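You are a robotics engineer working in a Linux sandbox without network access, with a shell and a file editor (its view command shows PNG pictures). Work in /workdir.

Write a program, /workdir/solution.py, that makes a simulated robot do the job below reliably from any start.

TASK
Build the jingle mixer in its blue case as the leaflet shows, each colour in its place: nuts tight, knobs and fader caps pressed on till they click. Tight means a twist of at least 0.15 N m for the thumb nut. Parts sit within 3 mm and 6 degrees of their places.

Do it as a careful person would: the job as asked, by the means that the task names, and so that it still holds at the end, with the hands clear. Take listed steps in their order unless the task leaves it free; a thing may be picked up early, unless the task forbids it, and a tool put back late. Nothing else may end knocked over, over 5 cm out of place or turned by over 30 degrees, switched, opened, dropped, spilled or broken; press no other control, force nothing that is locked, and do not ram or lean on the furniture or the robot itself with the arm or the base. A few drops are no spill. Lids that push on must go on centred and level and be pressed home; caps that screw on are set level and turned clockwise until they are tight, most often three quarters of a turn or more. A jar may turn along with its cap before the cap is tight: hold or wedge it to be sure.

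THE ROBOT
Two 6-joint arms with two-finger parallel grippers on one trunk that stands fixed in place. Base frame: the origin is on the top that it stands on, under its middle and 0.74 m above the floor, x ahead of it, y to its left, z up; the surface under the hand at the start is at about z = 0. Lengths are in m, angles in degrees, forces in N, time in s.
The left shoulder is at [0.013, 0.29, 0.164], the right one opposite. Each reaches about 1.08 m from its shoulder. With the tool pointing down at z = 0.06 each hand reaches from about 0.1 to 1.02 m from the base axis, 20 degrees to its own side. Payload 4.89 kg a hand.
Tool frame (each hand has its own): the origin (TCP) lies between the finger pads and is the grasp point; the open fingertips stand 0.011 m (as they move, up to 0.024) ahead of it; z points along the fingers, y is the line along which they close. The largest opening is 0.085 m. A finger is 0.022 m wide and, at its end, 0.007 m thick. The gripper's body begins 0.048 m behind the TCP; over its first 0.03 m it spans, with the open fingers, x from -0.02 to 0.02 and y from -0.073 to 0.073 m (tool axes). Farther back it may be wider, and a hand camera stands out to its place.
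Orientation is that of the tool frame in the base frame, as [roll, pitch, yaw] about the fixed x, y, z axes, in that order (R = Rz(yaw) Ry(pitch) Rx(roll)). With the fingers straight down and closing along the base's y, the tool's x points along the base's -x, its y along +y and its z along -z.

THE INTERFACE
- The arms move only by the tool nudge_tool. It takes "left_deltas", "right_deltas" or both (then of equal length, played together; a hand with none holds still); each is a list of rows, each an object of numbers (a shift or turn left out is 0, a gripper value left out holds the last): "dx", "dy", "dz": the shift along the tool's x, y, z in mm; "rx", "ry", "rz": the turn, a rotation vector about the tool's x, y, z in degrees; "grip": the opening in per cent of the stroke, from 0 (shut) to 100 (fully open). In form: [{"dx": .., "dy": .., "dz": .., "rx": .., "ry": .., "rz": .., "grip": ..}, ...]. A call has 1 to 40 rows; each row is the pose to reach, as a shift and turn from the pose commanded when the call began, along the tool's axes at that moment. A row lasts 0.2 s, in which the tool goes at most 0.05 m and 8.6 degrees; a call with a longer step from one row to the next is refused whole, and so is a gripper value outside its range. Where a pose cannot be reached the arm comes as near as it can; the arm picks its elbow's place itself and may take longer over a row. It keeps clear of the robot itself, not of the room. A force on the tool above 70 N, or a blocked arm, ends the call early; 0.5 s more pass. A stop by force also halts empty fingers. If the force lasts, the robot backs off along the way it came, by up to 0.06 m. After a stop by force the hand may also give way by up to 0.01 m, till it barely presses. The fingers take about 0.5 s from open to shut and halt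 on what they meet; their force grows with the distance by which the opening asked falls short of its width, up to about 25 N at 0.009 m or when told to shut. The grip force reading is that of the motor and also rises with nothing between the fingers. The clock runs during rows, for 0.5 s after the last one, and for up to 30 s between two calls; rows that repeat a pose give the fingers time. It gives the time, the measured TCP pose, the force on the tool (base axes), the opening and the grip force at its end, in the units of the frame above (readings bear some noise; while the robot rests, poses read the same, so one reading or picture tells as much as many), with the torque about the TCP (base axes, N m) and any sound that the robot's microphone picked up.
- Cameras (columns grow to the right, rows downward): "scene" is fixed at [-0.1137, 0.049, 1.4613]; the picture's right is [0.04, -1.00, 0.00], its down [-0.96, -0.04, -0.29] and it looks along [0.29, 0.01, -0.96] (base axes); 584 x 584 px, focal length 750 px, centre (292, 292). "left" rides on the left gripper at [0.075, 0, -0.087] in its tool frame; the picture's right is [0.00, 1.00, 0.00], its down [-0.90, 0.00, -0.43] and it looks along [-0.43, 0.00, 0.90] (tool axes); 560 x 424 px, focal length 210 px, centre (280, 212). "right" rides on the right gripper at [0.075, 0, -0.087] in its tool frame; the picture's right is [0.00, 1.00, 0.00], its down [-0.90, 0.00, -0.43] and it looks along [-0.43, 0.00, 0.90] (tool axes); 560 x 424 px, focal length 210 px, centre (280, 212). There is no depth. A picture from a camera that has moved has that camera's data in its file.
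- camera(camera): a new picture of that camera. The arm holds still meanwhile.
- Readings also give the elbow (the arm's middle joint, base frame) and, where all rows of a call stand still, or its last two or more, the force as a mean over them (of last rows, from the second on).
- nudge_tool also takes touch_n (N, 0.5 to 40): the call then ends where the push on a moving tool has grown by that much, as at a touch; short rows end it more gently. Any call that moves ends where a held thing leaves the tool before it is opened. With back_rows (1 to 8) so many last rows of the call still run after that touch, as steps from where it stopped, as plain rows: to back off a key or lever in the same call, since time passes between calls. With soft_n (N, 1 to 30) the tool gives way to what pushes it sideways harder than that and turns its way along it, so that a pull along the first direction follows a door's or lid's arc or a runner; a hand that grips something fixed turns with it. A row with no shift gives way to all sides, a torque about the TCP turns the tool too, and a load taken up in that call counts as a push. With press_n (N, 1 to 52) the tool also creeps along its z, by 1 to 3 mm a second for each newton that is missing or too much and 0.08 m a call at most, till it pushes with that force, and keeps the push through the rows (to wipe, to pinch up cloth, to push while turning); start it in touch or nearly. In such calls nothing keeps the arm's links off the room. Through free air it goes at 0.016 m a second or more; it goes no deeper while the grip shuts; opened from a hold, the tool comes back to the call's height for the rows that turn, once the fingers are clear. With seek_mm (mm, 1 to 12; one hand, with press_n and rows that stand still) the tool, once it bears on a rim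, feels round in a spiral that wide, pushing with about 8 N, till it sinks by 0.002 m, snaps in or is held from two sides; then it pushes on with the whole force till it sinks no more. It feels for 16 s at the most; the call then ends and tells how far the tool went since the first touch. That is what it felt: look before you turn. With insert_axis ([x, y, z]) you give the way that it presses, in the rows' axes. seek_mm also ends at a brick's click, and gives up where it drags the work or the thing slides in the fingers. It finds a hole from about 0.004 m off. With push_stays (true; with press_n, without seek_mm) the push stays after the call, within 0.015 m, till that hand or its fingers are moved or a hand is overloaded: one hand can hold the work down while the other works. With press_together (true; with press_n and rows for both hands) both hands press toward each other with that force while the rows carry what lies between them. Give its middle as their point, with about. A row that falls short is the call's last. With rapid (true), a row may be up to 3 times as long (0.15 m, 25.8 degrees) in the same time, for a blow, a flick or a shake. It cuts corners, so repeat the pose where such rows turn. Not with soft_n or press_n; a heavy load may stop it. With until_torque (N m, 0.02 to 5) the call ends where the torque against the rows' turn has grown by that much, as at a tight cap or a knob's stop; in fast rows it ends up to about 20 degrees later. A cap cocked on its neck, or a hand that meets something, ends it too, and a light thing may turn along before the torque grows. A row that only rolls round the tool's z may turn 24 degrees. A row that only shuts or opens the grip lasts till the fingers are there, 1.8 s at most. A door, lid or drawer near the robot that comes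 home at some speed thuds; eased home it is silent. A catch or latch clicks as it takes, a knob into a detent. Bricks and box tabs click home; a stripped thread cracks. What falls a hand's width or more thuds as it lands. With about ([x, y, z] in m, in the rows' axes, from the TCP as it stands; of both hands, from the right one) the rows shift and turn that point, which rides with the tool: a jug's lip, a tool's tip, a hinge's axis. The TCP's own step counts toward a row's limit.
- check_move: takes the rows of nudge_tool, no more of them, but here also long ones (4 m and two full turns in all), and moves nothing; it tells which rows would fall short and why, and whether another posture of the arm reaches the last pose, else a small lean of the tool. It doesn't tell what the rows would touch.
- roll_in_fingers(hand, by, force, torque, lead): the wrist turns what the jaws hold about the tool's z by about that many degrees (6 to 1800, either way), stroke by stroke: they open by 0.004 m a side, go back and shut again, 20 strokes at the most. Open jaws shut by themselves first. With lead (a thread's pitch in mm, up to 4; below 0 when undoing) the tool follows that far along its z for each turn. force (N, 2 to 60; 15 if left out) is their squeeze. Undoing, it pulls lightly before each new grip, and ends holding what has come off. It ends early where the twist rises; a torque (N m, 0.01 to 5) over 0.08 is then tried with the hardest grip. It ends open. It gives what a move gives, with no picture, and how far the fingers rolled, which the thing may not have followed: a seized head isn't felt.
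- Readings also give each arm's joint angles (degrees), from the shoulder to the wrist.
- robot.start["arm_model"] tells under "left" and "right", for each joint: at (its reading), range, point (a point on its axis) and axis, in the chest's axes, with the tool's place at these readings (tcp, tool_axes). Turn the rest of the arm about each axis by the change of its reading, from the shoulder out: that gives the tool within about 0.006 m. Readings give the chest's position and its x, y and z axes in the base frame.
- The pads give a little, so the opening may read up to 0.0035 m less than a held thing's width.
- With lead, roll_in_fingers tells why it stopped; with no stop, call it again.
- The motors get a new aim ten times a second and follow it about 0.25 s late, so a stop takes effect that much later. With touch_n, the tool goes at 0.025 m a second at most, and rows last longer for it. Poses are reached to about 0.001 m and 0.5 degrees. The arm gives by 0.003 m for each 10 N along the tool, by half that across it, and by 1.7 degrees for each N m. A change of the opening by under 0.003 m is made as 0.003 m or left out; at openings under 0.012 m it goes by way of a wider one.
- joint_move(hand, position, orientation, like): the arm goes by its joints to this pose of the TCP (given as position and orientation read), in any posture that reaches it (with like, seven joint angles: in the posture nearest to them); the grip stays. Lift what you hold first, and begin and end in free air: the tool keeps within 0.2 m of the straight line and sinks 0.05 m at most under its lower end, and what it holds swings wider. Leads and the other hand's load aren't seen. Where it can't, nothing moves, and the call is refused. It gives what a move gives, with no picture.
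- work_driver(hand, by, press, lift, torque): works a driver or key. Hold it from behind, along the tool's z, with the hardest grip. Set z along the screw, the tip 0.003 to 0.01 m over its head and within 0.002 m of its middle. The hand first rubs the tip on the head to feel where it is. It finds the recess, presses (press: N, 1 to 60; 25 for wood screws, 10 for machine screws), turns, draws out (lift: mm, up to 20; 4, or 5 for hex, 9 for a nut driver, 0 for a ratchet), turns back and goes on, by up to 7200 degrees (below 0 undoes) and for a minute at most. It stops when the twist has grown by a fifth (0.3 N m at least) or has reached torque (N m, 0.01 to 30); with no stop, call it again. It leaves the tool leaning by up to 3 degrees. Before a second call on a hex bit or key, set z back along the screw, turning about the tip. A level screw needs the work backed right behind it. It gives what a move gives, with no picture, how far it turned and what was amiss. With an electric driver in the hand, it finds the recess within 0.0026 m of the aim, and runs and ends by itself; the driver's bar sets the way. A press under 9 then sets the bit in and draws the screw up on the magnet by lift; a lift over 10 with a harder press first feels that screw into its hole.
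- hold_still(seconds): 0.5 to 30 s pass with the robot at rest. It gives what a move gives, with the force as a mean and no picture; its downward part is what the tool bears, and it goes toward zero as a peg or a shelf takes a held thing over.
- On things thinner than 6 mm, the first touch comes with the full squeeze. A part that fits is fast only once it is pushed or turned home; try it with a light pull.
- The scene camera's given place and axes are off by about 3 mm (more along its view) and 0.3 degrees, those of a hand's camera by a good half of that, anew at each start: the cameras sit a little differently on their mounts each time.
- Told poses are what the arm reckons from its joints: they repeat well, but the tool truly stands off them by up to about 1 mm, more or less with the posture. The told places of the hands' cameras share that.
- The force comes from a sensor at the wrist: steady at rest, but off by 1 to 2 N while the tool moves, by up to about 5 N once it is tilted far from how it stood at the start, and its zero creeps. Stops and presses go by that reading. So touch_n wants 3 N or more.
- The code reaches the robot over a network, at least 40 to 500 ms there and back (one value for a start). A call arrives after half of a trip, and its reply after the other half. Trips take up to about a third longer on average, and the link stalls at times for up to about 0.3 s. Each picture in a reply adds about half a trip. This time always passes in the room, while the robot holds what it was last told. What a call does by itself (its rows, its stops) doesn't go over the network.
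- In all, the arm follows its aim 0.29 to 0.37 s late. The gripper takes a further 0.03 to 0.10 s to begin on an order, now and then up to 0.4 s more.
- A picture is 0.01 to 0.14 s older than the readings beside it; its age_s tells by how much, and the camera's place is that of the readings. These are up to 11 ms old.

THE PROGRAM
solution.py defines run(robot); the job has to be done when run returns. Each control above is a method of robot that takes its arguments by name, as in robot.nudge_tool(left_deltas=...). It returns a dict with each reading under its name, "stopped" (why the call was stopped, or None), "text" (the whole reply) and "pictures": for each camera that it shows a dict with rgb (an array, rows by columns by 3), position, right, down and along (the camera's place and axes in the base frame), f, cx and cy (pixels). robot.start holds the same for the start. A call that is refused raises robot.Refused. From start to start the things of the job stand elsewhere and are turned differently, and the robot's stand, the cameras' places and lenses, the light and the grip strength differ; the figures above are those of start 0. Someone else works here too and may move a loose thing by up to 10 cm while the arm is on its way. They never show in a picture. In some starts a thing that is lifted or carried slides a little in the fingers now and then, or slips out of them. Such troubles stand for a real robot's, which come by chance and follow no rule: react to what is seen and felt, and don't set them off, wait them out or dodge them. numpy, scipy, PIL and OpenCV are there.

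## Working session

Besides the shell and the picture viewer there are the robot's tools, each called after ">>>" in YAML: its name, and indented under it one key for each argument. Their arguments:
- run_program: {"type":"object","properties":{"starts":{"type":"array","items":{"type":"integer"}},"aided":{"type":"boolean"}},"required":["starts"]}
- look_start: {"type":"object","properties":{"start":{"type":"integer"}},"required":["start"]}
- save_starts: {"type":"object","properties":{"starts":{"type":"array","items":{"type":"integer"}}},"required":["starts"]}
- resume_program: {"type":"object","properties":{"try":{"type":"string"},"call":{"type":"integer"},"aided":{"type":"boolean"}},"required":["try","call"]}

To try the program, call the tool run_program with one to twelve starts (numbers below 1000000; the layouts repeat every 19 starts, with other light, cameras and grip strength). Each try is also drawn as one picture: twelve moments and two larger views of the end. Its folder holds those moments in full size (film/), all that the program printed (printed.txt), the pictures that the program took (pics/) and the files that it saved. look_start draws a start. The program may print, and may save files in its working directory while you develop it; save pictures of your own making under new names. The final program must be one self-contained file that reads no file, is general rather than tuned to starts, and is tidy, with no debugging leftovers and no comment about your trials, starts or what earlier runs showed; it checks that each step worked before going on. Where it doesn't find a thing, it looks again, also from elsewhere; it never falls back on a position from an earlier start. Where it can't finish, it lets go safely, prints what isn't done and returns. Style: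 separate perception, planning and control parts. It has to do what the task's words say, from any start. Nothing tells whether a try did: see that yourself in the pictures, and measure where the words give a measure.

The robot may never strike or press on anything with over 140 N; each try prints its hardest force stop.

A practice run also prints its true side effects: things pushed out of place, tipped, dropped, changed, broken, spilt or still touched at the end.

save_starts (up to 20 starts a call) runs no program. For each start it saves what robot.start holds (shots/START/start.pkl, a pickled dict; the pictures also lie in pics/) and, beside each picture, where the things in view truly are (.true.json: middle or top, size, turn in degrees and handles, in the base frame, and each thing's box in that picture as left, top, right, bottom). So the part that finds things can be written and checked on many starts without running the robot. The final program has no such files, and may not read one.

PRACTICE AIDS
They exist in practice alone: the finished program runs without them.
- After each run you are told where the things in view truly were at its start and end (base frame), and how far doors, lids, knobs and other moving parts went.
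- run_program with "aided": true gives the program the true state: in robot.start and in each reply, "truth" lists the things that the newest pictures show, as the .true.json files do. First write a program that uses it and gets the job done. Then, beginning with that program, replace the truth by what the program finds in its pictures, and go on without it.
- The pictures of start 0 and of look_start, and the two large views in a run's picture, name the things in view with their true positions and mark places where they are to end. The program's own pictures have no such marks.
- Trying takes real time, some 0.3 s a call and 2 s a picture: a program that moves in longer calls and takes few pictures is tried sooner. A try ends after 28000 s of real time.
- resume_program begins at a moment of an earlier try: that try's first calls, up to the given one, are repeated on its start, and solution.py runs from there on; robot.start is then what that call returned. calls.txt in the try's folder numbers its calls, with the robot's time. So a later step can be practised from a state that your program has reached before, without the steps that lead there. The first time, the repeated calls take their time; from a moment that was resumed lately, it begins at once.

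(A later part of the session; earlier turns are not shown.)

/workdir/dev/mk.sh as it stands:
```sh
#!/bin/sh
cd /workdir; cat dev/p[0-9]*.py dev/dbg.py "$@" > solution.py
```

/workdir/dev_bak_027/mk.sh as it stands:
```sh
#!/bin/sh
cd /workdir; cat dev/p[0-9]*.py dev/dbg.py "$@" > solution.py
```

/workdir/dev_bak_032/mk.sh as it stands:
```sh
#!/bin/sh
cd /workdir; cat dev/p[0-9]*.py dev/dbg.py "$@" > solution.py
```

>>> run_program:
  starts: [100,101,102,103,104,105,106,107,108,109,110,111]

```text
start 100: the program ran to its end; ended at 918 s after 491 calls; force stops 0; side effects: none; picture: runs/034_start100/film.png
truly, at the start (base frame, m): circuit board middle [0.265, 0.425, 0.032], turned -90.0 degrees; front panel middle [0.46, 0.425, 0.029], turned -90.0 degrees; green jingle pad middle [0.385, -0.222, 0.015], turned -90.0 degrees; orange jingle pad middle [0.394, -0.099, 0.015], turned 14.0 degrees; purple jingle pad middle [0.385, -0.286, 0.015], turned -90.0 degrees; white jingle pad middle [0.385, -0.158, 0.015], turned -90.0 degrees; thumb nut middle [0.325, -0.094, 0.011], turned -90.0 degrees; thumb nut middle [0.459, -0.233, 0.007], turned -114.0 degrees; thumb nut middle [0.342, -0.205, 0.011], turned 92.0 degrees; thumb nut middle [0.325, -0.286, 0.011], turned -90.0 degrees; red knob middle [0.268, -0.09, 0.014], turned -90.0 degrees; red knob middle [0.286, -0.214, 0.014], turned -17.0 degrees; blue knob middle [0.331, -0.142, 0.014], turned 90.0 degrees; blue knob middle [0.125, -0.126, 0.01], turned -78.0 degrees; yellow knob middle [0.268, -0.14, 0.014], turned -90.0 degrees; yellow knob middle [0.268, -0.29, 0.014], turned -90.0 degrees
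truly, at the end (base frame, m): circuit board middle [0.271, 0.108, 0.036], turned -90.0 degrees; front panel middle [0.271, 0.108, 0.047], turned -90.0 degrees; green jingle pad middle [0.268, 0.068, 0.034], turned 180.0 degrees; orange jingle pad middle [0.268, 0.026, 0.034], turned -90.0 degrees; purple jingle pad middle [0.225, 0.068, 0.034], turned -90.0 degrees; white jingle pad middle [0.226, 0.026, 0.034], turned 180.0 degrees; thumb nut middle [0.204, 0.226, 0.044], turned 103.0 degrees; thumb nut middle [0.203, -0.008, 0.044], turned -109.0 degrees; thumb nut middle [0.337, -0.009, 0.044], turned 84.0 degrees; thumb nut middle [0.338, 0.225, 0.044], turned -71.0 degrees; red knob middle [0.322, 0.188, 0.048], turned -30.0 degrees; red knob middle [0.282, 0.188, 0.048], turned 65.0 degrees; blue knob middle [0.322, 0.15, 0.048], turned 116.0 degrees; blue knob middle [0.282, 0.15, 0.048], turned -49.0 degrees; yellow knob middle [0.321, 0.112, 0.048], turned -63.0 degrees; yellow knob middle [0.281, 0.112, 0.048], turned -153.0 degrees
The mixer is built.

start 101: the program ran to its end; ended at 959 s after 534 calls; force stops 0; side effects: none; picture: runs/034_start101/film.png
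truly, at the start (base frame, m): circuit board middle [0.219, 0.383, 0.032], turned -90.0 degrees; front panel middle [0.414, 0.385, 0.029], turned -90.0 degrees; green jingle pad middle [0.35, -0.26, 0.015], turned 148.0 degrees; orange jingle pad middle [0.335, -0.144, 0.015], turned -90.0 degrees; purple jingle pad middle [0.335, -0.336, 0.015], turned -90.0 degrees; white jingle pad middle [0.335, -0.208, 0.015], turned -90.0 degrees; thumb nut middle [0.285, -0.166, 0.011], turned -91.0 degrees; thumb nut middle [0.275, -0.208, 0.011], turned -90.0 degrees; thumb nut middle [0.275, -0.272, 0.011], turned -90.0 degrees; thumb nut middle [0.275, -0.336, 0.011], turned -90.0 degrees; red knob middle [0.218, -0.14, 0.014], turned -90.0 degrees; red knob middle [0.218, -0.29, 0.014], turned -90.0 degrees; blue knob middle [0.387, -0.154, 0.01], turned -137.0 degrees; blue knob middle [-0.025, -0.167, 0.01], turned 130.0 degrees; yellow knob middle [0.411, -0.307, 0.01], turned 100.0 degrees; yellow knob middle [0.218, -0.34, 0.014], turned -90.0 degrees
truly, at the end (base frame, m): circuit board middle [0.221, 0.058, 0.036], turned -90.0 degrees; front panel middle [0.221, 0.058, 0.047], turned -90.0 degrees; green jingle pad middle [0.217, 0.018, 0.034], turned 0.0 degrees; orange jingle pad middle [0.217, -0.025, 0.034], turned -180.0 degrees; purple jingle pad middle [0.175, 0.017, 0.034], turned 90.0 degrees; white jingle pad middle [0.175, -0.025, 0.034], turned -180.0 degrees; thumb nut middle [0.154, 0.175, 0.044], turned -45.0 degrees; thumb nut middle [0.288, 0.175, 0.044], turned -89.0 degrees; thumb nut middle [0.287, -0.059, 0.044], turned -99.0 degrees; thumb nut middle [0.153, -0.059, 0.044], turned -88.0 degrees; red knob middle [0.271, 0.138, 0.048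], turned -91.0 degrees; red knob middle [0.231, 0.138, 0.048], turned -17.0 degrees; blue knob middle [0.231, 0.1, 0.048], turned -47.0 degrees; blue knob middle [0.271, 0.1, 0.048], turned 158.0 degrees; yellow knob middle [0.271, 0.062, 0.048], turned 128.0 degrees; yellow knob middle [0.231, 0.062, 0.048], turned -63.0 degrees
Setback: the fingers met something beside the knob.
The mixer is built.

start 102: the program ran to its end; ended at 883 s after 484 calls; force stops 0; side effects: none; picture: runs/034_start102/film.png
truly, at the start (base frame, m): circuit board middle [0.227, 0.473, 0.032], turned -94.0 degrees; front panel middle [0.473, 0.428, 0.028], turned -8.0 degrees; green jingle pad middle [0.411, -0.204, 0.011], turned 97.0 degrees; orange jingle pad middle [0.335, -0.094, 0.015], turned -90.0 degrees; purple jingle pad middle [0.335, -0.286, 0.015], turned -90.0 degrees; white jingle pad middle [0.335, -0.158, 0.015], turned -90.0 degrees; thumb nut middle [0.354, -0.232, 0.011], turned 162.0 degrees; thumb nut middle [0.35, -0.04, 0.007], turned 40.0 degrees; thumb nut middle [0.275, -0.222, 0.011], turned -90.0 degrees; thumb nut middle [0.275, -0.286, 0.011], turned -90.0 degrees; red knob middle [0.268, -0.096, 0.014], turned -67.0 degrees; red knob middle [0.278, -0.159, 0.014], turned 75.0 degrees; blue knob middle [0.217, -0.228, 0.014], turned -179.0 degrees; yellow knob middle [0.312, -0.216, 0.014], turned 168.0 degrees; yellow knob middle [0.218, -0.29, 0.014], turned -90.0 degrees; yellow fader cap middle [0.212, -0.167, 0.012], turned 89.0 degrees
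truly, at the end (base frame, m): circuit board middle [0.221, 0.11, 0.036], turned -90.0 degrees; front panel middle [0.22, 0.11, 0.047], turned -90.0 degrees; green jingle pad middle [0.217, 0.071, 0.034], turned 0.0 degrees; orange jingle pad middle [0.217, 0.028, 0.034], turned -180.0 degrees; purple jingle pad middle [0.175, 0.071, 0.034], turned 90.0 degrees; white jingle pad middle [0.175, 0.029, 0.034], turned -180.0 degrees; thumb nut middle [0.153, -0.007, 0.044], turned -175.0 degrees; thumb nut middle [0.287, 0.227, 0.044], turned -28.0 degrees; thumb nut middle [0.287, -0.007, 0.044], turned -94.0 degrees; thumb nut middle [0.153, 0.227, 0.044], turned -19.0 degrees; red knob middle [0.271, 0.19, 0.048], turned -15.0 degrees; red knob middle [0.231, 0.19, 0.048], turned 155.0 degrees; blue knob middle [0.231, 0.152, 0.048], turned -109.0 degrees; blue knob middle [0.271, 0.152, 0.048], turned -126.0 degrees; yellow knob middle [0.271, 0.114, 0.048], turned -158.0 degrees; yellow knob middle [0.231, 0.114, 0.048], turned -64.0 degrees
The mixer is built.

start 103: the program ran to its end; ended at 943 s after 499 calls; force stops 0; side effects: none; picture: runs/034_start103/film.png
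truly, at the start (base frame, m): circuit board middle [0.315, 0.425, 0.032], turned -90.0 degrees; front panel middle [0.531, 0.419, 0.029], turned 86.0 degrees; green jingle pad middle [0.515, -0.236, 0.011], turned -70.0 degrees; orange jingle pad middle [0.349, -0.257, 0.015], turned -105.0 degrees; purple jingle pad middle [0.456, -0.296, 0.015], turned -89.0 degrees; white jingle pad middle [0.468, -0.185, 0.015], turned 3.0 degrees; thumb nut middle [0.386, -0.091, 0.011], turned -34.0 degrees; thumb nut middle [0.476, -0.126, 0.011], turned 109.0 degrees; thumb nut middle [0.394, -0.233, 0.011], turned -89.0 degrees; thumb nut middle [0.396, -0.297, 0.011], turned -89.0 degrees; red knob middle [0.334, -0.103, 0.014], turned -89.0 degrees; red knob middle [0.443, -0.25, 0.014], turned -4.0 degrees; blue knob middle [0.336, -0.203, 0.014], turned -89.0 degrees; blue knob middle [0.258, -0.162, 0.014], turned -84.0 degrees; yellow knob middle [0.335, -0.153, 0.014], turned -89.0 degrees; yellow knob middle [0.339, -0.302, 0.014], turned -89.0 degrees
truly, at the end (base frame, m): circuit board middle [0.318, 0.11, 0.036], turned -90.0 degrees; front panel middle [0.319, 0.109, 0.047], turned -91.0 degrees; green jingle pad middle [0.314, 0.07, 0.034], turned 179.0 degrees; orange jingle pad middle [0.314, 0.028, 0.034], turned 90.0 degrees; purple jingle pad middle [0.272, 0.071, 0.034], turned 90.0 degrees; white jingle pad middle [0.272, 0.028, 0.034], turned -91.0 degrees; thumb nut middle [0.384, -0.008, 0.044], turned -115.0 degrees; thumb nut middle [0.387, 0.226, 0.044], turned 123.0 degrees; thumb nut middle [0.253, 0.227, 0.044], turned 132.0 degrees; thumb nut middle [0.25, -0.007, 0.044], turned -82.0 degrees; red knob middle [0.369, 0.189, 0.048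], turned -29.0 degrees; red knob middle [0.329, 0.19, 0.048], turned 71.0 degrees; blue knob middle [0.369, 0.151, 0.048], turned -61.0 degrees; blue knob middle [0.329, 0.152, 0.048], turned -38.0 degrees; yellow knob middle [0.368, 0.113, 0.048], turned -61.0 degrees; yellow knob middle [0.328, 0.114, 0.048], turned -45.0 degrees
The mixer is built.

start 104: the program ran to its end; ended at 994 s after 532 calls; force stops 4, the hardest at 70 N; side effects: none; picture: runs/034_start104/film.png
truly, at the start (base frame, m): circuit board middle [0.265, 0.375, 0.032], turned -90.0 degrees; front panel middle [0.549, 0.382, 0.027], turned 114.0 degrees; green jingle pad middle [0.385, -0.272, 0.015], turned -90.0 degrees; orange jingle pad middle [0.447, -0.29, 0.011], turned 71.0 degrees; purple jingle pad middle [0.385, -0.336, 0.015], turned -90.0 degrees; white jingle pad middle [0.379, -0.217, 0.015], turned 0.0 degrees; thumb nut middle [0.316, -0.22, 0.011], turned -146.0 degrees; thumb nut middle [0.373, -0.142, 0.011], turned -22.0 degrees; thumb nut middle [0.341, -0.29, 0.011], turned 5.0 degrees; thumb nut middle [0.325, -0.336, 0.011], turned -90.0 degrees; red knob middle [0.436, -0.238, 0.01], turned -13.0 degrees; red knob middle [0.283, -0.29, 0.014], turned 99.0 degrees; blue knob middle [0.268, -0.24, 0.014], turned -90.0 degrees; yellow knob middle [0.268, -0.19, 0.014], turned -90.0 degrees; yellow knob middle [0.268, -0.34, 0.014], turned -90.0 degrees; red fader cap middle [0.196, -0.292, 0.012], turned -59.0 degrees
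truly, at the end (base frame, m): circuit board middle [0.271, 0.059, 0.036], turned -90.0 degrees; front panel middle [0.27, 0.059, 0.047], turned -90.0 degrees; green jingle pad middle [0.267, 0.019, 0.034], turned -180.0 degrees; orange jingle pad middle [0.267, -0.023, 0.034], turned 0.0 degrees; purple jingle pad middle [0.224, 0.018, 0.034], turned 90.0 degrees; white jingle pad middle [0.224, -0.023, 0.034], turned 180.0 degrees; thumb nut middle [0.336, -0.058, 0.044], turned -152.0 degrees; thumb nut middle [0.203, 0.177, 0.044], turned -9.0 degrees; thumb nut middle [0.337, 0.176, 0.044], turned -11.0 degrees; thumb nut middle [0.202, -0.057, 0.044], turned -146.0 degrees; red knob middle [0.321, 0.138, 0.048], turned 46.0 degrees; red knob middle [0.281, 0.139, 0.048], turned -169.0 degrees; blue knob middle [0.281, 0.101, 0.048], turned -61.0 degrees; blue knob middle [0.321, 0.1, 0.048], turned 54.0 degrees; yellow knob middle [0.321, 0.062, 0.048], turned -60.0 degrees; yellow knob middle [0.281, 0.063, 0.048], turned -61.0 degrees
Setback: the left arm was stopped: stopped in row 23 (left hand): the force on the tool passed its limit at 70 N (the readings are from after the stop); the commanded pose is now the measured one.
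Setback: the left arm was stopped: stopped in row 22 (left hand): the force on the tool passed its limit at 70 N (the readings are from after the stop); the commanded pose is now the measured one.
Setback: the left arm was stopped: stopped in row 22 (left hand): the force on the tool passed its limit at 70 N (the readings are from after the stop); the commanded pose is now the measured one.
Setback: the left arm was stopped: stopped in row 23 (left hand): the force on the tool passed its limit at 70 N (the readings are from after the stop); the commanded pose is now the measured one.
The mixer is built.

start 105: the program ran to its end; ended at 964 s after 582 calls; force stops 0; side effects: none; picture: runs/034_start105/film.png
truly, at the start (base frame, m): circuit board middle [0.265, 0.425, 0.032], turned -90.0 degrees; front panel middle [0.46, 0.425, 0.029], turned -90.0 degrees; green jingle pad middle [0.398, -0.184, 0.015], turned -50.0 degrees; orange jingle pad middle [0.401, -0.105, 0.015], turned -162.0 degrees; purple jingle pad middle [0.385, -0.286, 0.015], turned -90.0 degrees; white jingle pad middle [0.462, -0.269, 0.011], turned -146.0 degrees; thumb nut middle [0.325, -0.094, 0.011], turned -90.0 degrees; thumb nut middle [0.325, -0.158, 0.011], turned -90.0 degrees; thumb nut middle [0.335, -0.232, 0.011], turned -74.0 degrees; thumb nut middle [0.325, -0.286, 0.011], turned -90.0 degrees; red knob middle [0.268, -0.09, 0.014], turned -90.0 degrees; red knob middle [0.285, -0.234, 0.014], turned -161.0 degrees; blue knob middle [0.268, -0.19, 0.014], turned -90.0 degrees; blue knob middle [0.23, -0.099, 0.014], turned 171.0 degrees; yellow knob middle [0.268, -0.14, 0.014], turned -90.0 degrees; yellow knob middle [0.268, -0.29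, 0.014], turned -90.0 degrees
truly, at the end (base frame, m): circuit board middle [0.27, 0.111, 0.036], turned -90.0 degrees; front panel middle [0.27, 0.11, 0.047], turned -90.0 degrees; green jingle pad middle [0.267, 0.072, 0.034], turned -180.0 degrees; orange jingle pad middle [0.267, 0.029, 0.034], turned 90.0 degrees; purple jingle pad middle [0.225, 0.071, 0.034], turned -90.0 degrees; white jingle pad middle [0.225, 0.029, 0.034], turned 90.0 degrees; thumb nut middle [0.202, 0.227, 0.044], turned -69.0 degrees; thumb nut middle [0.336, -0.007, 0.044], turned -94.0 degrees; thumb nut middle [0.336, 0.227, 0.044], turned -67.0 degrees; thumb nut middle [0.202, -0.007, 0.044], turned -66.0 degrees; red knob middle [0.32, 0.191, 0.048], turned -30.0 degrees; red knob middle [0.28, 0.191, 0.048], turned -81.0 degrees; blue knob middle [0.28, 0.153, 0.048], turned -62.0 degrees; blue knob middle [0.32, 0.153, 0.048], turned -157.0 degrees; yellow knob middle [0.32, 0.115, 0.048], turned -62.0 degrees; yellow knob middle [0.28, 0.115, 0.048], turned 0.0 degrees
Setback: the fingers met something beside the fader cap.
Setback: the fingers met something beside the fader cap.
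Setback: the fingers met something beside the fader cap.
Setback: the fingers met something beside the fader cap.
Setback: the fingers met something beside the fader cap.
Setback: the fingers met something beside the fader cap.
Stopped, because the fingers met something beside the fader cap. Not done: the fader caps.

start 106: the program ran to its end; ended at 962 s after 511 calls; force stops 0; side effects: none; picture: runs/034_start106/film.png
truly, at the start (base frame, m): circuit board middle [0.347, 0.402, 0.032], turned -92.0 degrees; front panel middle [0.594, 0.384, 0.029], turned 59.0 degrees; green jingle pad middle [0.503, -0.32, 0.011], turned -156.0 degrees; orange jingle pad middle [0.375, -0.144, 0.015], turned 137.0 degrees; purple jingle pad middle [0.435, -0.336, 0.015], turned -90.0 degrees; white jingle pad middle [0.373, -0.275, 0.015], turned 160.0 degrees; thumb nut middle [0.456, -0.088, 0.007], turned 51.0 degrees; thumb nut middle [0.431, -0.15, 0.011], turned -18.0 degrees; thumb nut middle [0.384, -0.2, 0.011], turned -118.0 degrees; thumb nut middle [0.375, -0.336, 0.011], turned -90.0 degrees; red knob middle [0.42, -0.287, 0.014], turned 154.0 degrees; red knob middle [0.318, -0.29, 0.014], turned -90.0 degrees; blue knob middle [0.322, -0.143, 0.014], turned 144.0 degrees; blue knob middle [0.175, -0.143, 0.01], turned -123.0 degrees; yellow knob middle [0.457, -0.227, 0.014], turned -106.0 degrees; yellow knob middle [0.318, -0.34, 0.014], turned -90.0 degrees
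truly, at the end (base frame, m): circuit board middle [0.321, 0.061, 0.036], turned -90.0 degrees; front panel middle [0.32, 0.062, 0.047], turned -90.0 degrees; green jingle pad middle [0.317, 0.022, 0.034], turned 90.0 degrees; orange jingle pad middle [0.317, -0.021, 0.034], turned 0.0 degrees; purple jingle pad middle [0.275, 0.022, 0.034], turned -91.0 degrees; white jingle pad middle [0.275, -0.021, 0.034], turned 90.0 degrees; thumb nut middle [0.387, -0.056, 0.044], turned 173.0 degrees; thumb nut middle [0.388, 0.178, 0.044], turned -168.0 degrees; thumb nut middle [0.254, 0.178, 0.044], turned -52.0 degrees; thumb nut middle [0.253, -0.056, 0.044], turned -84.0 degrees; red knob middle [0.331, 0.141, 0.048], turned -132.0 degrees; red knob middle [0.371, 0.141, 0.048], turned -48.0 degrees; blue knob middle [0.371, 0.103, 0.048], turned 173.0 degrees; blue knob middle [0.331, 0.103, 0.048], turned -96.0 degrees; yellow knob middle [0.331, 0.065, 0.048], turned -62.0 degrees; yellow knob middle [0.371, 0.065, 0.048], turned -46.0 degrees
Setback: the right arm was stopped: stopped in row 8 (right hand): the held thing left the tool; the commanded pose is now the measured one.
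The mixer is built.

start 107: the program ran to its end; ended at 997 s after 528 calls; force stops 0; side effects: none; picture: runs/034_start107/film.png
truly, at the start (base frame, m): circuit board middle [0.275, 0.38, 0.032], turned -88.0 degrees; front panel middle [0.47, 0.385, 0.029], turned -88.0 degrees; green jingle pad middle [0.37, -0.274, 0.015], turned -99.0 degrees; orange jingle pad middle [0.385, -0.144, 0.015], turned -90.0 degrees; purple jingle pad middle [0.385, -0.336, 0.015], turned -90.0 degrees; white jingle pad middle [0.462, -0.267, 0.011], turned 122.0 degrees; thumb nut middle [0.319, -0.156, 0.011], turned 90.0 degrees; thumb nut middle [0.316, -0.199, 0.011], turned -138.0 degrees; thumb nut middle [0.325, -0.272, 0.011], turned -90.0 degrees; thumb nut middle [0.325, -0.336, 0.011], turned -90.0 degrees; red knob middle [0.461, -0.317, 0.01], turned 153.0 degrees; red knob middle [0.372, -0.216, 0.014], turned 150.0 degrees; blue knob middle [0.268, -0.24, 0.014], turned -90.0 degrees; blue knob middle [0.229, -0.122, 0.014], turned -34.0 degrees; yellow knob middle [0.268, -0.19, 0.014], turned -90.0 degrees; yellow knob middle [0.268, -0.34, 0.014], turned -90.0 degrees
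truly, at the end (base frame, m): circuit board middle [0.268, 0.061, 0.036], turned -90.0 degrees; front panel middle [0.269, 0.059, 0.047], turned -90.0 degrees; green jingle pad middle [0.264, 0.021, 0.034], turned -180.0 degrees; orange jingle pad middle [0.264, -0.021, 0.034], turned -180.0 degrees; purple jingle pad middle [0.222, 0.02, 0.034], turned -90.0 degrees; white jingle pad middle [0.222, -0.022, 0.034], turned 0.0 degrees; thumb nut middle [0.202, 0.177, 0.044], turned 118.0 degrees; thumb nut middle [0.336, -0.057, 0.044], turned -151.0 degrees; thumb nut middle [0.336, 0.177, 0.044], turned 122.0 degrees; thumb nut middle [0.202, -0.057, 0.044], turned -58.0 degrees; red knob middle [0.278, 0.141, 0.048], turned -132.0 degrees; red knob middle [0.318, 0.141, 0.048], turned -165.0 degrees; blue knob middle [0.278, 0.103, 0.048], turned -65.0 degrees; blue knob middle [0.318, 0.103, 0.048], turned -78.0 degrees; yellow knob middle [0.318, 0.065, 0.048], turned -70.0 degrees; yellow knob middle [0.278, 0.065, 0.048], turned -62.0 degrees
Setback: the nut did not go on its stud.
The mixer is built.

start 108: the program ran to its end; ended at 1029 s after 512 calls; force stops 0; side effects: none; picture: runs/034_start108/film.png
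truly, at the start (base frame, m): circuit board middle [0.315, 0.425, 0.032], turned -90.0 degrees; front panel middle [0.51, 0.425, 0.029], turned -90.0 degrees; green jingle pad middle [0.435, -0.222, 0.015], turned -90.0 degrees; orange jingle pad middle [0.323, -0.19, 0.015], turned -94.0 degrees; purple jingle pad middle [0.435, -0.286, 0.015], turned -90.0 degrees; white jingle pad middle [0.435, -0.158, 0.015], turned -90.0 degrees; thumb nut middle [0.375, -0.094, 0.011], turned -90.0 degrees; thumb nut middle [0.418, -0.082, 0.011], turned -8.0 degrees; thumb nut middle [0.385, -0.191, 0.011], turned -139.0 degrees; thumb nut middle [0.375, -0.286, 0.011], turned -90.0 degrees; red knob middle [0.318, -0.09, 0.014], turned -90.0 degrees; red knob middle [0.318, -0.24, 0.014], turned -90.0 degrees; blue knob middle [0.485, -0.236, 0.01], turned -30.0 degrees; blue knob middle [0.242, -0.067, 0.014], turned -67.0 degrees; yellow knob middle [0.365, -0.141, 0.014], turned -121.0 degrees; yellow knob middle [0.318, -0.29, 0.014], turned -90.0 degrees
truly, at the end (base frame, m): circuit board middle [0.319, 0.108, 0.036], turned -90.0 degrees; front panel middle [0.319, 0.108, 0.047], turned -90.0 degrees; green jingle pad middle [0.315, 0.068, 0.034], turned -179.0 degrees; orange jingle pad middle [0.316, 0.025, 0.034], turned -180.0 degrees; purple jingle pad middle [0.274, 0.067, 0.034], turned -90.0 degrees; white jingle pad middle [0.274, 0.025, 0.034], turned -180.0 degrees; thumb nut middle [0.386, 0.225, 0.044], turned -116.0 degrees; thumb nut middle [0.252, 0.225, 0.044], turned -32.0 degrees; thumb nut middle [0.386, -0.009, 0.044], turned -144.0 degrees; thumb nut middle [0.252, -0.009, 0.044], turned -82.0 degrees; red knob middle [0.369, 0.188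, 0.048], turned -30.0 degrees; red knob middle [0.329, 0.188, 0.048], turned -16.0 degrees; blue knob middle [0.329, 0.15, 0.048], turned 0.0 degrees; blue knob middle [0.369, 0.15, 0.048], turned -28.0 degrees; yellow knob middle [0.369, 0.112, 0.048], turned -90.0 degrees; yellow knob middle [0.329, 0.112, 0.048], turned -44.0 degrees
Setback: the right arm was stopped: stopped in row 7 (right hand): the held thing left the tool; the commanded pose is now the measured one.
The mixer is built.

start 109: the program ran to its end; ended at 1056 s after 489 calls; force stops 0; side effects: none; picture: runs/034_start109/film.png
truly, at the start (base frame, m): circuit board middle [0.265, 0.325, 0.032], turned -90.0 degrees; front panel middle [0.523, 0.324, 0.029], turned -47.0 degrees; green jingle pad middle [0.461, -0.312, 0.011], turned -104.0 degrees; orange jingle pad middle [0.385, -0.194, 0.015], turned -90.0 degrees; purple jingle pad middle [0.385, -0.386, 0.015], turned -90.0 degrees; white jingle pad middle [0.394, -0.256, 0.015], turned 109.0 degrees; thumb nut middle [0.325, -0.194, 0.011], turned -90.0 degrees; thumb nut middle [0.338, -0.271, 0.011], turned 175.0 degrees; thumb nut middle [0.325, -0.322, 0.011], turned -90.0 degrees; thumb nut middle [0.325, -0.386, 0.011], turned -90.0 degrees; red knob middle [0.268, -0.19, 0.014], turned -90.0 degrees; red knob middle [0.363, -0.344, 0.014], turned 157.0 degrees; blue knob middle [0.268, -0.29, 0.014], turned -90.0 degrees; yellow knob middle [0.297, -0.252, 0.014], turned -156.0 degrees; yellow knob middle [0.268, -0.39, 0.014], turned -90.0 degrees; blue fader cap middle [0.118, -0.115, 0.008], turned -150.0 degrees
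truly, at the end (base frame, m): circuit board middle [0.268, 0.009, 0.036], turned -90.0 degrees; front panel middle [0.269, 0.008, 0.047], turned -90.0 degrees; green jingle pad middle [0.264, -0.031, 0.034], turned 90.0 degrees; orange jingle pad middle [0.264, -0.073, 0.034], turned 180.0 degrees; purple jingle pad middle [0.222, -0.031, 0.034], turned -90.0 degrees; white jingle pad middle [0.222, -0.073, 0.034], turned 0.0 degrees; thumb nut middle [0.202, 0.126, 0.044], turned -77.0 degrees; thumb nut middle [0.335, -0.108, 0.044], turned 150.0 degrees; thumb nut middle [0.336, 0.126, 0.044], turned -149.0 degrees; thumb nut middle [0.201, -0.108, 0.044], turned -145.0 degrees; red knob middle [0.318, 0.089, 0.048], turned -30.0 degrees; red knob middle [0.278, 0.089, 0.048], turned -128.0 degrees; blue knob middle [0.318, 0.051, 0.048], turned -45.0 degrees; blue knob middle [0.278, 0.051, 0.048], turned 110.0 degrees; yellow knob middle [0.278, 0.013, 0.048], turned -123.0 degrees; yellow knob middle [0.318, 0.013, 0.048], turned -61.0 degrees
The mixer is built.

start 110: the program ran to its end; ended at 987 s after 539 calls; force stops 0; side effects: none; picture: runs/034_start110/film.png
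truly, at the start (base frame, m): circuit board middle [0.258, 0.451, 0.032], turned -93.0 degrees; front panel middle [0.51, 0.428, 0.029], turned -177.0 degrees; green jingle pad middle [0.414, -0.272, 0.011], turned -9.0 degrees; orange jingle pad middle [0.22, -0.216, 0.015], turned 24.0 degrees; purple jingle pad middle [0.335, -0.286, 0.015], turned -90.0 degrees; white jingle pad middle [0.345, -0.127, 0.015], turned 86.0 degrees; thumb nut middle [0.275, -0.094, 0.011], turned -90.0 degrees; thumb nut middle [0.375, -0.041, 0.007], turned -123.0 degrees; thumb nut middle [0.275, -0.222, 0.011], turned -90.0 degrees; thumb nut middle [0.275, -0.286, 0.011], turned -90.0 degrees; red knob middle [0.23, -0.069, 0.014], turned 156.0 degrees; red knob middle [0.405, -0.224, 0.01], turned -75.0 degrees; blue knob middle [0.327, -0.205, 0.014], turned -180.0 degrees; yellow knob middle [0.218, -0.14, 0.014], turned -90.0 degrees; yellow knob middle [0.218, -0.29, 0.014], turned -90.0 degrees; mixer leaflet middle [0.51, 0.03, 0.133], turned -90.0 degrees
truly, at the end (base frame, m): circuit board middle [0.221, 0.109, 0.036], turned -90.0 degrees; front panel middle [0.22, 0.108, 0.047], turned -90.0 degrees; green jingle pad middle [0.217, 0.068, 0.034], turned 90.0 degrees; orange jingle pad middle [0.217, 0.027, 0.034], turned -90.0 degrees; purple jingle pad middle [0.175, 0.069, 0.034], turned -90.0 degrees; white jingle pad middle [0.175, 0.027, 0.034], turned 0.0 degrees; thumb nut middle [0.153, 0.226, 0.044], turned -16.0 degrees; thumb nut middle [0.287, -0.008, 0.044], turned 168.0 degrees; thumb nut middle [0.287, 0.226, 0.044], turned -93.0 degrees; thumb nut middle [0.153, -0.008, 0.044], turned 30.0 degrees; red knob middle [0.271, 0.189, 0.048],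 turned 128.0 degrees; red knob middle [0.231, 0.189, 0.048], turned 0.0 degrees; blue knob middle [0.271, 0.151, 0.048], turned -151.0 degrees; blue knob middle [0.231, 0.151, 0.048], turned 29.0 degrees; yellow knob middle [0.271, 0.113, 0.048], turned -60.0 degrees; yellow knob middle [0.231, 0.113, 0.048], turned -61.0 degrees
Setback: the pad has slid in the fingers.
The mixer is built.

start 111: the program ran to its end; ended at 927 s after 497 calls; force stops 0; side effects: none; picture: runs/034_start111/film.png
truly, at the start (base frame, m): circuit board middle [0.265, 0.375, 0.032], turned -90.0 degrees; front panel middle [0.519, 0.364, 0.029], turned 128.0 degrees; green jingle pad middle [0.4, -0.258, 0.015], turned -151.0 degrees; orange jingle pad middle [0.38, -0.129, 0.015], turned -99.0 degrees; purple jingle pad middle [0.385, -0.336, 0.015], turned -90.0 degrees; white jingle pad middle [0.386, -0.19, 0.015], turned 82.0 degrees; thumb nut middle [0.323, -0.186, 0.011], turned 147.0 degrees; thumb nut middle [0.283, -0.137, 0.011], turned 11.0 degrees; thumb nut middle [0.338, -0.244, 0.011], turned 67.0 degrees; thumb nut middle [0.325, -0.336, 0.011], turned -90.0 degrees; red knob middle [0.458, -0.279, 0.01], turned 164.0 degrees; red knob middle [0.268, -0.29, 0.014], turned -90.0 degrees; blue knob middle [0.268, -0.24, 0.014], turned -90.0 degrees; yellow knob middle [0.274, -0.181, 0.014], turned -143.0 degrees; yellow knob middle [0.268, -0.34, 0.014], turned -90.0 degrees; blue fader cap middle [0.159, -0.118, 0.008], turned 81.0 degrees
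truly, at the end (base frame, m): circuit board middle [0.269, 0.058, 0.036], turned -90.0 degrees; front panel middle [0.269, 0.058, 0.047], turned -90.0 degrees; green jingle pad middle [0.266, 0.018, 0.034], turned 90.0 degrees; orange jingle pad middle [0.266, -0.025, 0.034], turned 90.0 degrees; purple jingle pad middle [0.224, 0.018, 0.034], turned -90.0 degrees; white jingle pad middle [0.224, -0.025, 0.034], turned 0.0 degrees; thumb nut middle [0.202, 0.176, 0.044], turned 145.0 degrees; thumb nut middle [0.336, -0.059, 0.044], turned -64.0 degrees; thumb nut middle [0.336, 0.175, 0.044], turned 6.0 degrees; thumb nut middle [0.202, -0.058, 0.044], turned -94.0 degrees; red knob middle [0.279, 0.138, 0.048], turned -121.0 degrees; red knob middle [0.319, 0.138, 0.048], turned -46.0 degrees; blue knob middle [0.319, 0.1, 0.048], turned -60.0 degrees; blue knob middle [0.279, 0.1, 0.048], turned -42.0 degrees; yellow knob middle [0.319, 0.062, 0.048], turned -113.0 degrees; yellow knob middle [0.279, 0.062, 0.048], turned -64.0 degrees
The mixer is built.
```

View /workdir/runs/034_start104/film.png

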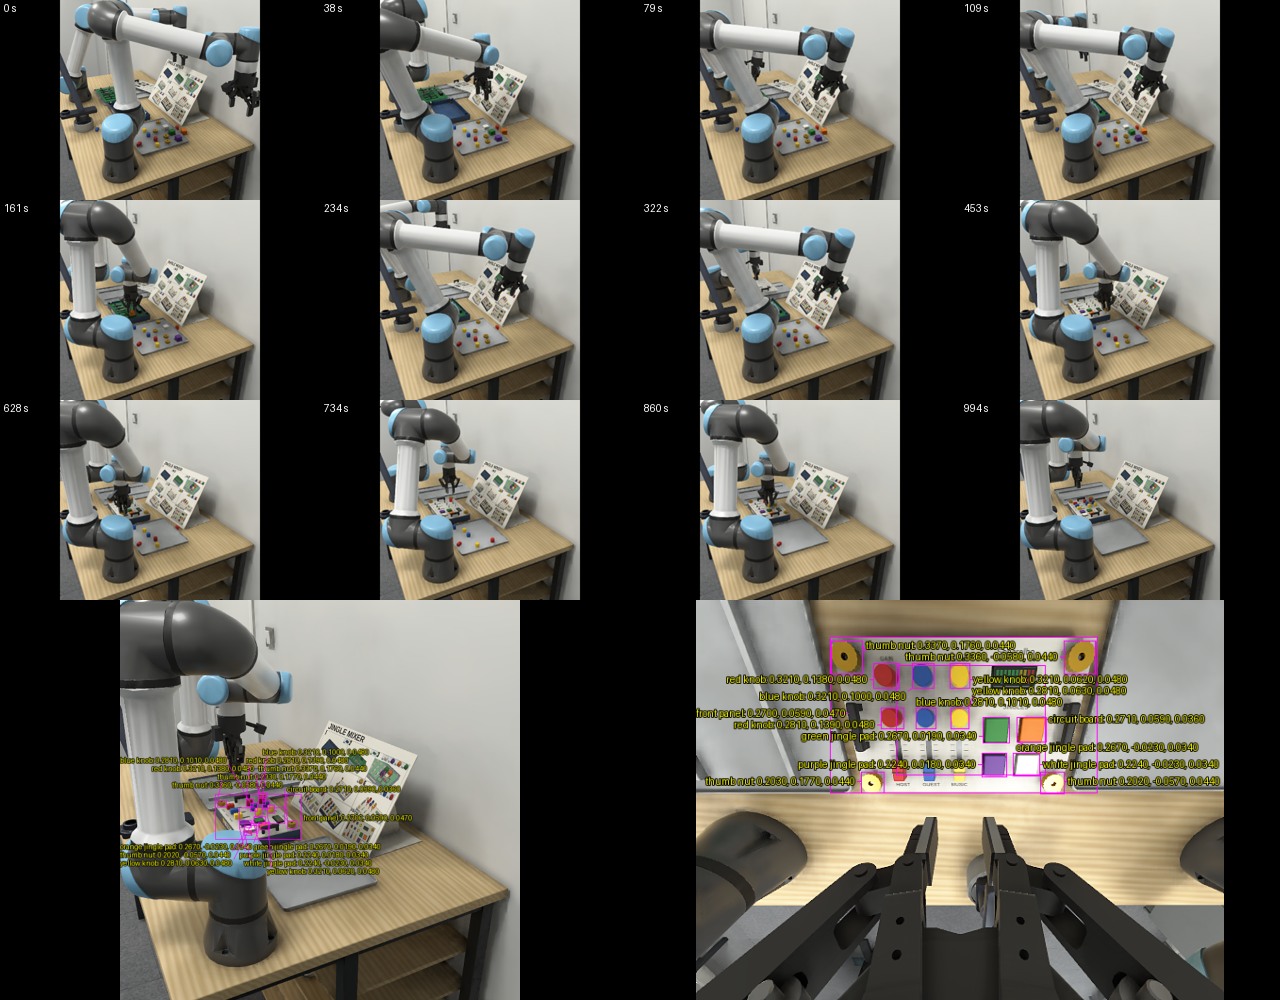

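```bash
cd /workdir; sed -n 125,185p runs/034_start104/calls.txt | cut -c1-100 | paste - - - | column -t -s$'\t' | cut -c1-200; ls runs/034_start104/pics | grep png | tr '\n' ' '; ls runs/034_start104/film
```

```text
000_left.png 000_right.png 000_scene.png 009_right.png 011_right.png 014_right.png 016_right.png 018_right.png 021_right.png 024_right.png 026_right.png 030_right.png 033_right.png 037_right.png 042_left.png 044_left.png 047_left.png 049_left.png 051_left.png 054_left.png 057_left.png 058_right.png 060_left.png 064_left.png 070_left.png 072_right.png 075_left.png 077_left.png 082_left.png 086_left.png 093_right.png 096_right.png 104_right.png 112_right.png 115_right.png 122_right.png 128_right.png 132_right.png 140_right.png 148_right.png 154_right.png 162_right.png 168_right.png 174_left.png 175_right.png 177_left.png 182_left.png 183_right.png 185_left.png 190_left.png 191_right.png 193_left.png 198_left.png 199_right.png 201_left.png 206_left.png 207_right.png 209_left.png 212_left.png 219_left.png 222_right.png 224_left.png 226_left.png 229_left.png 233_left.png 239_right.png 242_right.png 249_right.png 278_right.png 281_right.png 287_right.png 315_right.png 318_right.png 325_right.png 351_right.png 354_right.png 364_right.png 391_right.png 394_right.png 397_right.png 403_right.png 412_right.png 415_right.png 421_right.png 427_right.png 430_right.png 436_right.png 443_right.png 446_right.png 452_right.png 459_right.png 462_right.png 468_right.png 476_right.png 479_right.png 490_right.png 496_right.png 503_right.png 506_right.png 517_right.png 523_right.png 530_right.png 533_right.png 544_right.png 550_right.png 556_right.png 559_right.png 571_right.png 577_right.png 583_right.png 00_0s.png
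01_38s.png
02_79s.png
03_109s.png
04_161s.png
05_234s.png
06_322s.png
07_453s.png
08_628s.png
09_734s.png
10_860s.png
11_994s.pngbash: column: command not found
```

```bash
cd /workdir; dev/mk.sh; cat > tmp/cut.py <<'EOF'
EOF
```

```text
(no output)
```

>>> run_program:
  starts: [104,105,101,107]
  aided: true

```text
start 104: the program ran to its end; ended at 954 s after 513 calls; force stops 2, the hardest at 70 N; side effects: none; picture: runs/035_start104/film.png
truly, at the start (base frame, m): circuit board middle [0.265, 0.375, 0.032], turned -90.0 degrees; front panel middle [0.549, 0.382, 0.027], turned 114.0 degrees; green jingle pad middle [0.385, -0.272, 0.015], turned -90.0 degrees; orange jingle pad middle [0.447, -0.29, 0.011], turned 71.0 degrees; purple jingle pad middle [0.385, -0.336, 0.015], turned -90.0 degrees; white jingle pad middle [0.379, -0.217, 0.015], turned 0.0 degrees; thumb nut middle [0.316, -0.22, 0.011], turned -146.0 degrees; thumb nut middle [0.373, -0.142, 0.011], turned -22.0 degrees; thumb nut middle [0.341, -0.29, 0.011], turned 5.0 degrees; thumb nut middle [0.325, -0.336, 0.011], turned -90.0 degrees; red knob middle [0.436, -0.238, 0.01], turned -13.0 degrees; red knob middle [0.283, -0.29, 0.014], turned 99.0 degrees; blue knob middle [0.268, -0.24, 0.014], turned -90.0 degrees; yellow knob middle [0.268, -0.19, 0.014], turned -90.0 degrees; yellow knob middle [0.268, -0.34, 0.014], turned -90.0 degrees; red fader cap middle [0.196, -0.292, 0.012], turned -59.0 degrees
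truly, at the end (base frame, m): circuit board middle [0.271, 0.06, 0.036], turned -90.0 degrees; front panel middle [0.27, 0.059, 0.047], turned -90.0 degrees; green jingle pad middle [0.267, 0.02, 0.034], turned 180.0 degrees; orange jingle pad middle [0.267, -0.022, 0.034], turned 0.0 degrees; purple jingle pad middle [0.225, 0.019, 0.034], turned 90.0 degrees; white jingle pad middle [0.225, -0.022, 0.034], turned -180.0 degrees; thumb nut middle [0.337, -0.058, 0.044], turned -159.0 degrees; thumb nut middle [0.203, 0.177, 0.044], turned -9.0 degrees; thumb nut middle [0.337, 0.176, 0.044], turned -70.0 degrees; thumb nut middle [0.203, -0.057, 0.044], turned -85.0 degrees; red knob middle [0.281, 0.14, 0.048], turned 77.0 degrees; red knob middle [0.321, 0.14, 0.048], turned 144.0 degrees; blue knob middle [0.281, 0.102, 0.048], turned -60.0 degrees; blue knob middle [0.321, 0.102, 0.048], turned 56.0 degrees; yellow knob middle [0.321, 0.064, 0.048], turned -60.0 degrees; yellow knob middle [0.281, 0.064, 0.048], turned -61.0 degrees
Setback: the left arm was stopped: stopped in row 22 (left hand): the force on the tool passed its limit at 70 N (the readings are from after the stop); the commanded pose is now the measured one.
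Setback: the left arm was stopped: stopped in row 23 (left hand): the force on the tool passed its limit at 70 N (the readings are from after the stop); the commanded pose is now the measured one.
The mixer is built.

start 105: the program ran to its end; ended at 982 s after 581 calls; force stops 0; side effects: none; picture: runs/035_start105/film.png
truly, at the start (base frame, m): circuit board middle [0.265, 0.425, 0.032], turned -90.0 degrees; front panel middle [0.46, 0.425, 0.029], turned -90.0 degrees; green jingle pad middle [0.398, -0.184, 0.015], turned -50.0 degrees; orange jingle pad middle [0.401, -0.105, 0.015], turned -162.0 degrees; purple jingle pad middle [0.385, -0.286, 0.015], turned -90.0 degrees; white jingle pad middle [0.462, -0.269, 0.011], turned -146.0 degrees; thumb nut middle [0.325, -0.094, 0.011], turned -90.0 degrees; thumb nut middle [0.325, -0.158, 0.011], turned -90.0 degrees; thumb nut middle [0.335, -0.232, 0.011], turned -74.0 degrees; thumb nut middle [0.325, -0.286, 0.011], turned -90.0 degrees; red knob middle [0.268, -0.09, 0.014], turned -90.0 degrees; red knob middle [0.285, -0.234, 0.014], turned -161.0 degrees; blue knob middle [0.268, -0.19, 0.014], turned -90.0 degrees; blue knob middle [0.23, -0.099, 0.014], turned 171.0 degrees; yellow knob middle [0.268, -0.14, 0.014], turned -90.0 degrees; yellow knob middle [0.268, -0.29, 0.014], turned -90.0 degrees
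truly, at the end (base frame, m): circuit board middle [0.269, 0.111, 0.036], turned -90.0 degrees; front panel middle [0.268, 0.11, 0.047], turned -90.0 degrees; green jingle pad middle [0.264, 0.071, 0.034], turned 180.0 degrees; orange jingle pad middle [0.264, 0.029, 0.034], turned 90.0 degrees; purple jingle pad middle [0.222, 0.072, 0.034], turned -90.0 degrees; white jingle pad middle [0.223, 0.03, 0.034], turned 90.0 degrees; thumb nut middle [0.202, 0.227, 0.044], turned -9.0 degrees; thumb nut middle [0.335, -0.007, 0.044], turned -93.0 degrees; thumb nut middle [0.336, 0.227, 0.044], turned -67.0 degrees; thumb nut middle [0.201, -0.007, 0.044], turned 39.0 degrees; red knob middle [0.319, 0.191, 0.048], turned -30.0 degrees; red knob middle [0.279, 0.191, 0.048], turned -81.0 degrees; blue knob middle [0.279, 0.153, 0.048], turned -62.0 degrees; blue knob middle [0.319, 0.153, 0.048], turned -157.0 degrees; yellow knob middle [0.319, 0.115, 0.048], turned -62.0 degrees; yellow knob middle [0.279, 0.115, 0.048], turned 0.0 degrees
Setback: the fingers met something beside the fader cap.
Setback: the fingers met something beside the fader cap.
Setback: the fingers met something beside the fader cap.
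Setback: the fingers met something beside the fader cap.
Setback: the fingers met something beside the fader cap.
Setback: the fingers met something beside the fader cap.
Stopped, because the fingers met something beside the fader cap. Not done: the fader caps.

start 101: the program ran to its end; ended at 980 s after 558 calls; force stops 0; side effects: none; picture: runs/035_start101/film.png
truly, at the start (base frame, m): circuit board middle [0.219, 0.383, 0.032], turned -90.0 degrees; front panel middle [0.414, 0.385, 0.029], turned -90.0 degrees; green jingle pad middle [0.35, -0.26, 0.015], turned 148.0 degrees; orange jingle pad middle [0.335, -0.144, 0.015], turned -90.0 degrees; purple jingle pad middle [0.335, -0.336, 0.015], turned -90.0 degrees; white jingle pad middle [0.335, -0.208, 0.015], turned -90.0 degrees; thumb nut middle [0.285, -0.166, 0.011], turned -91.0 degrees; thumb nut middle [0.275, -0.208, 0.011], turned -90.0 degrees; thumb nut middle [0.275, -0.272, 0.011], turned -90.0 degrees; thumb nut middle [0.275, -0.336, 0.011], turned -90.0 degrees; red knob middle [0.218, -0.14, 0.014], turned -90.0 degrees; red knob middle [0.218, -0.29, 0.014], turned -90.0 degrees; blue knob middle [0.387, -0.154, 0.01], turned -137.0 degrees; blue knob middle [-0.025, -0.167, 0.01], turned 130.0 degrees; yellow knob middle [0.411, -0.307, 0.01], turned 100.0 degrees; yellow knob middle [0.218, -0.34, 0.014], turned -90.0 degrees
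truly, at the end (base frame, m): circuit board middle [0.22, 0.057, 0.036], turned -90.0 degrees; front panel middle [0.22, 0.057, 0.047], turned -90.0 degrees; green jingle pad middle [0.217, 0.017, 0.034], turned 0.0 degrees; orange jingle pad middle [0.217, -0.025, 0.034], turned -180.0 degrees; purple jingle pad middle [0.174, 0.017, 0.034], turned 90.0 degrees; white jingle pad middle [0.175, -0.025, 0.034], turned -180.0 degrees; thumb nut middle [0.287, 0.175, 0.044], turned -120.0 degrees; thumb nut middle [0.153, -0.059, 0.044], turned -86.0 degrees; thumb nut middle [0.287, -0.059, 0.044], turned -114.0 degrees; thumb nut middle [0.153, 0.175, 0.044], turned -28.0 degrees; red knob middle [0.27, 0.137, 0.048], turned -30.0 degrees; red knob middle [0.23, 0.137, 0.048], turned -18.0 degrees; blue knob middle [0.23, 0.099, 0.048], turned -47.0 degrees; blue knob middle [0.27, 0.099, 0.048], turned 158.0 degrees; yellow knob middle [0.27, 0.061, 0.048], turned 128.0 degrees; yellow knob middle [0.23, 0.061, 0.048], turned -62.0 degrees
Setback: the right arm was stopped: stopped in row 5 (right hand): the held thing left the tool; the commanded pose is now the measured one.
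Setback: the right arm was stopped: stopped in row 7 (right hand): the held thing left the tool; the commanded pose is now the measured one.
Setback: the fingers met something beside the thumb nut.
The mixer is built.

start 107: the program ran to its end; ended at 997 s after 531 calls; force stops 0; side effects: none; picture: runs/035_start107/film.png
truly, at the start (base frame, m): circuit board middle [0.275, 0.38, 0.032], turned -88.0 degrees; front panel middle [0.47, 0.385, 0.029], turned -88.0 degrees; green jingle pad middle [0.37, -0.274, 0.015], turned -99.0 degrees; orange jingle pad middle [0.385, -0.144, 0.015], turned -90.0 degrees; purple jingle pad middle [0.385, -0.336, 0.015], turned -90.0 degrees; white jingle pad middle [0.462, -0.267, 0.011], turned 122.0 degrees; thumb nut middle [0.319, -0.156, 0.011], turned 90.0 degrees; thumb nut middle [0.316, -0.199, 0.011], turned -138.0 degrees; thumb nut middle [0.325, -0.272, 0.011], turned -90.0 degrees; thumb nut middle [0.325, -0.336, 0.011], turned -90.0 degrees; red knob middle [0.461, -0.317, 0.01], turned 153.0 degrees; red knob middle [0.372, -0.216, 0.014], turned 150.0 degrees; blue knob middle [0.268, -0.24, 0.014], turned -90.0 degrees; blue knob middle [0.229, -0.122, 0.014], turned -34.0 degrees; yellow knob middle [0.268, -0.19, 0.014], turned -90.0 degrees; yellow knob middle [0.268, -0.34, 0.014], turned -90.0 degrees
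truly, at the end (base frame, m): circuit board middle [0.268, 0.062, 0.036], turned -90.0 degrees; front panel middle [0.268, 0.061, 0.047], turned -90.0 degrees; green jingle pad middle [0.264, 0.022, 0.034], turned 180.0 degrees; orange jingle pad middle [0.265, -0.02, 0.034], turned 180.0 degrees; purple jingle pad middle [0.223, 0.022, 0.034], turned -90.0 degrees; white jingle pad middle [0.222, -0.02, 0.034], turned 0.0 degrees; thumb nut middle [0.336, 0.178, 0.044], turned -59.0 degrees; thumb nut middle [0.202, 0.178, 0.044], turned 53.0 degrees; thumb nut middle [0.336, -0.056, 0.044], turned -103.0 degrees; thumb nut middle [0.202, -0.056, 0.044], turned -5.0 degrees; red knob middle [0.278, 0.142, 0.048], turned -131.0 degrees; red knob middle [0.318, 0.142, 0.048], turned -118.0 degrees; blue knob middle [0.278, 0.104, 0.048], turned -62.0 degrees; blue knob middle [0.318, 0.104, 0.048], turned -78.0 degrees; yellow knob middle [0.318, 0.066, 0.048], turned -62.0 degrees; yellow knob middle [0.278, 0.066, 0.048], turned -64.0 degrees
Setback: the knob has slid in the fingers.
The mixer is built.
```

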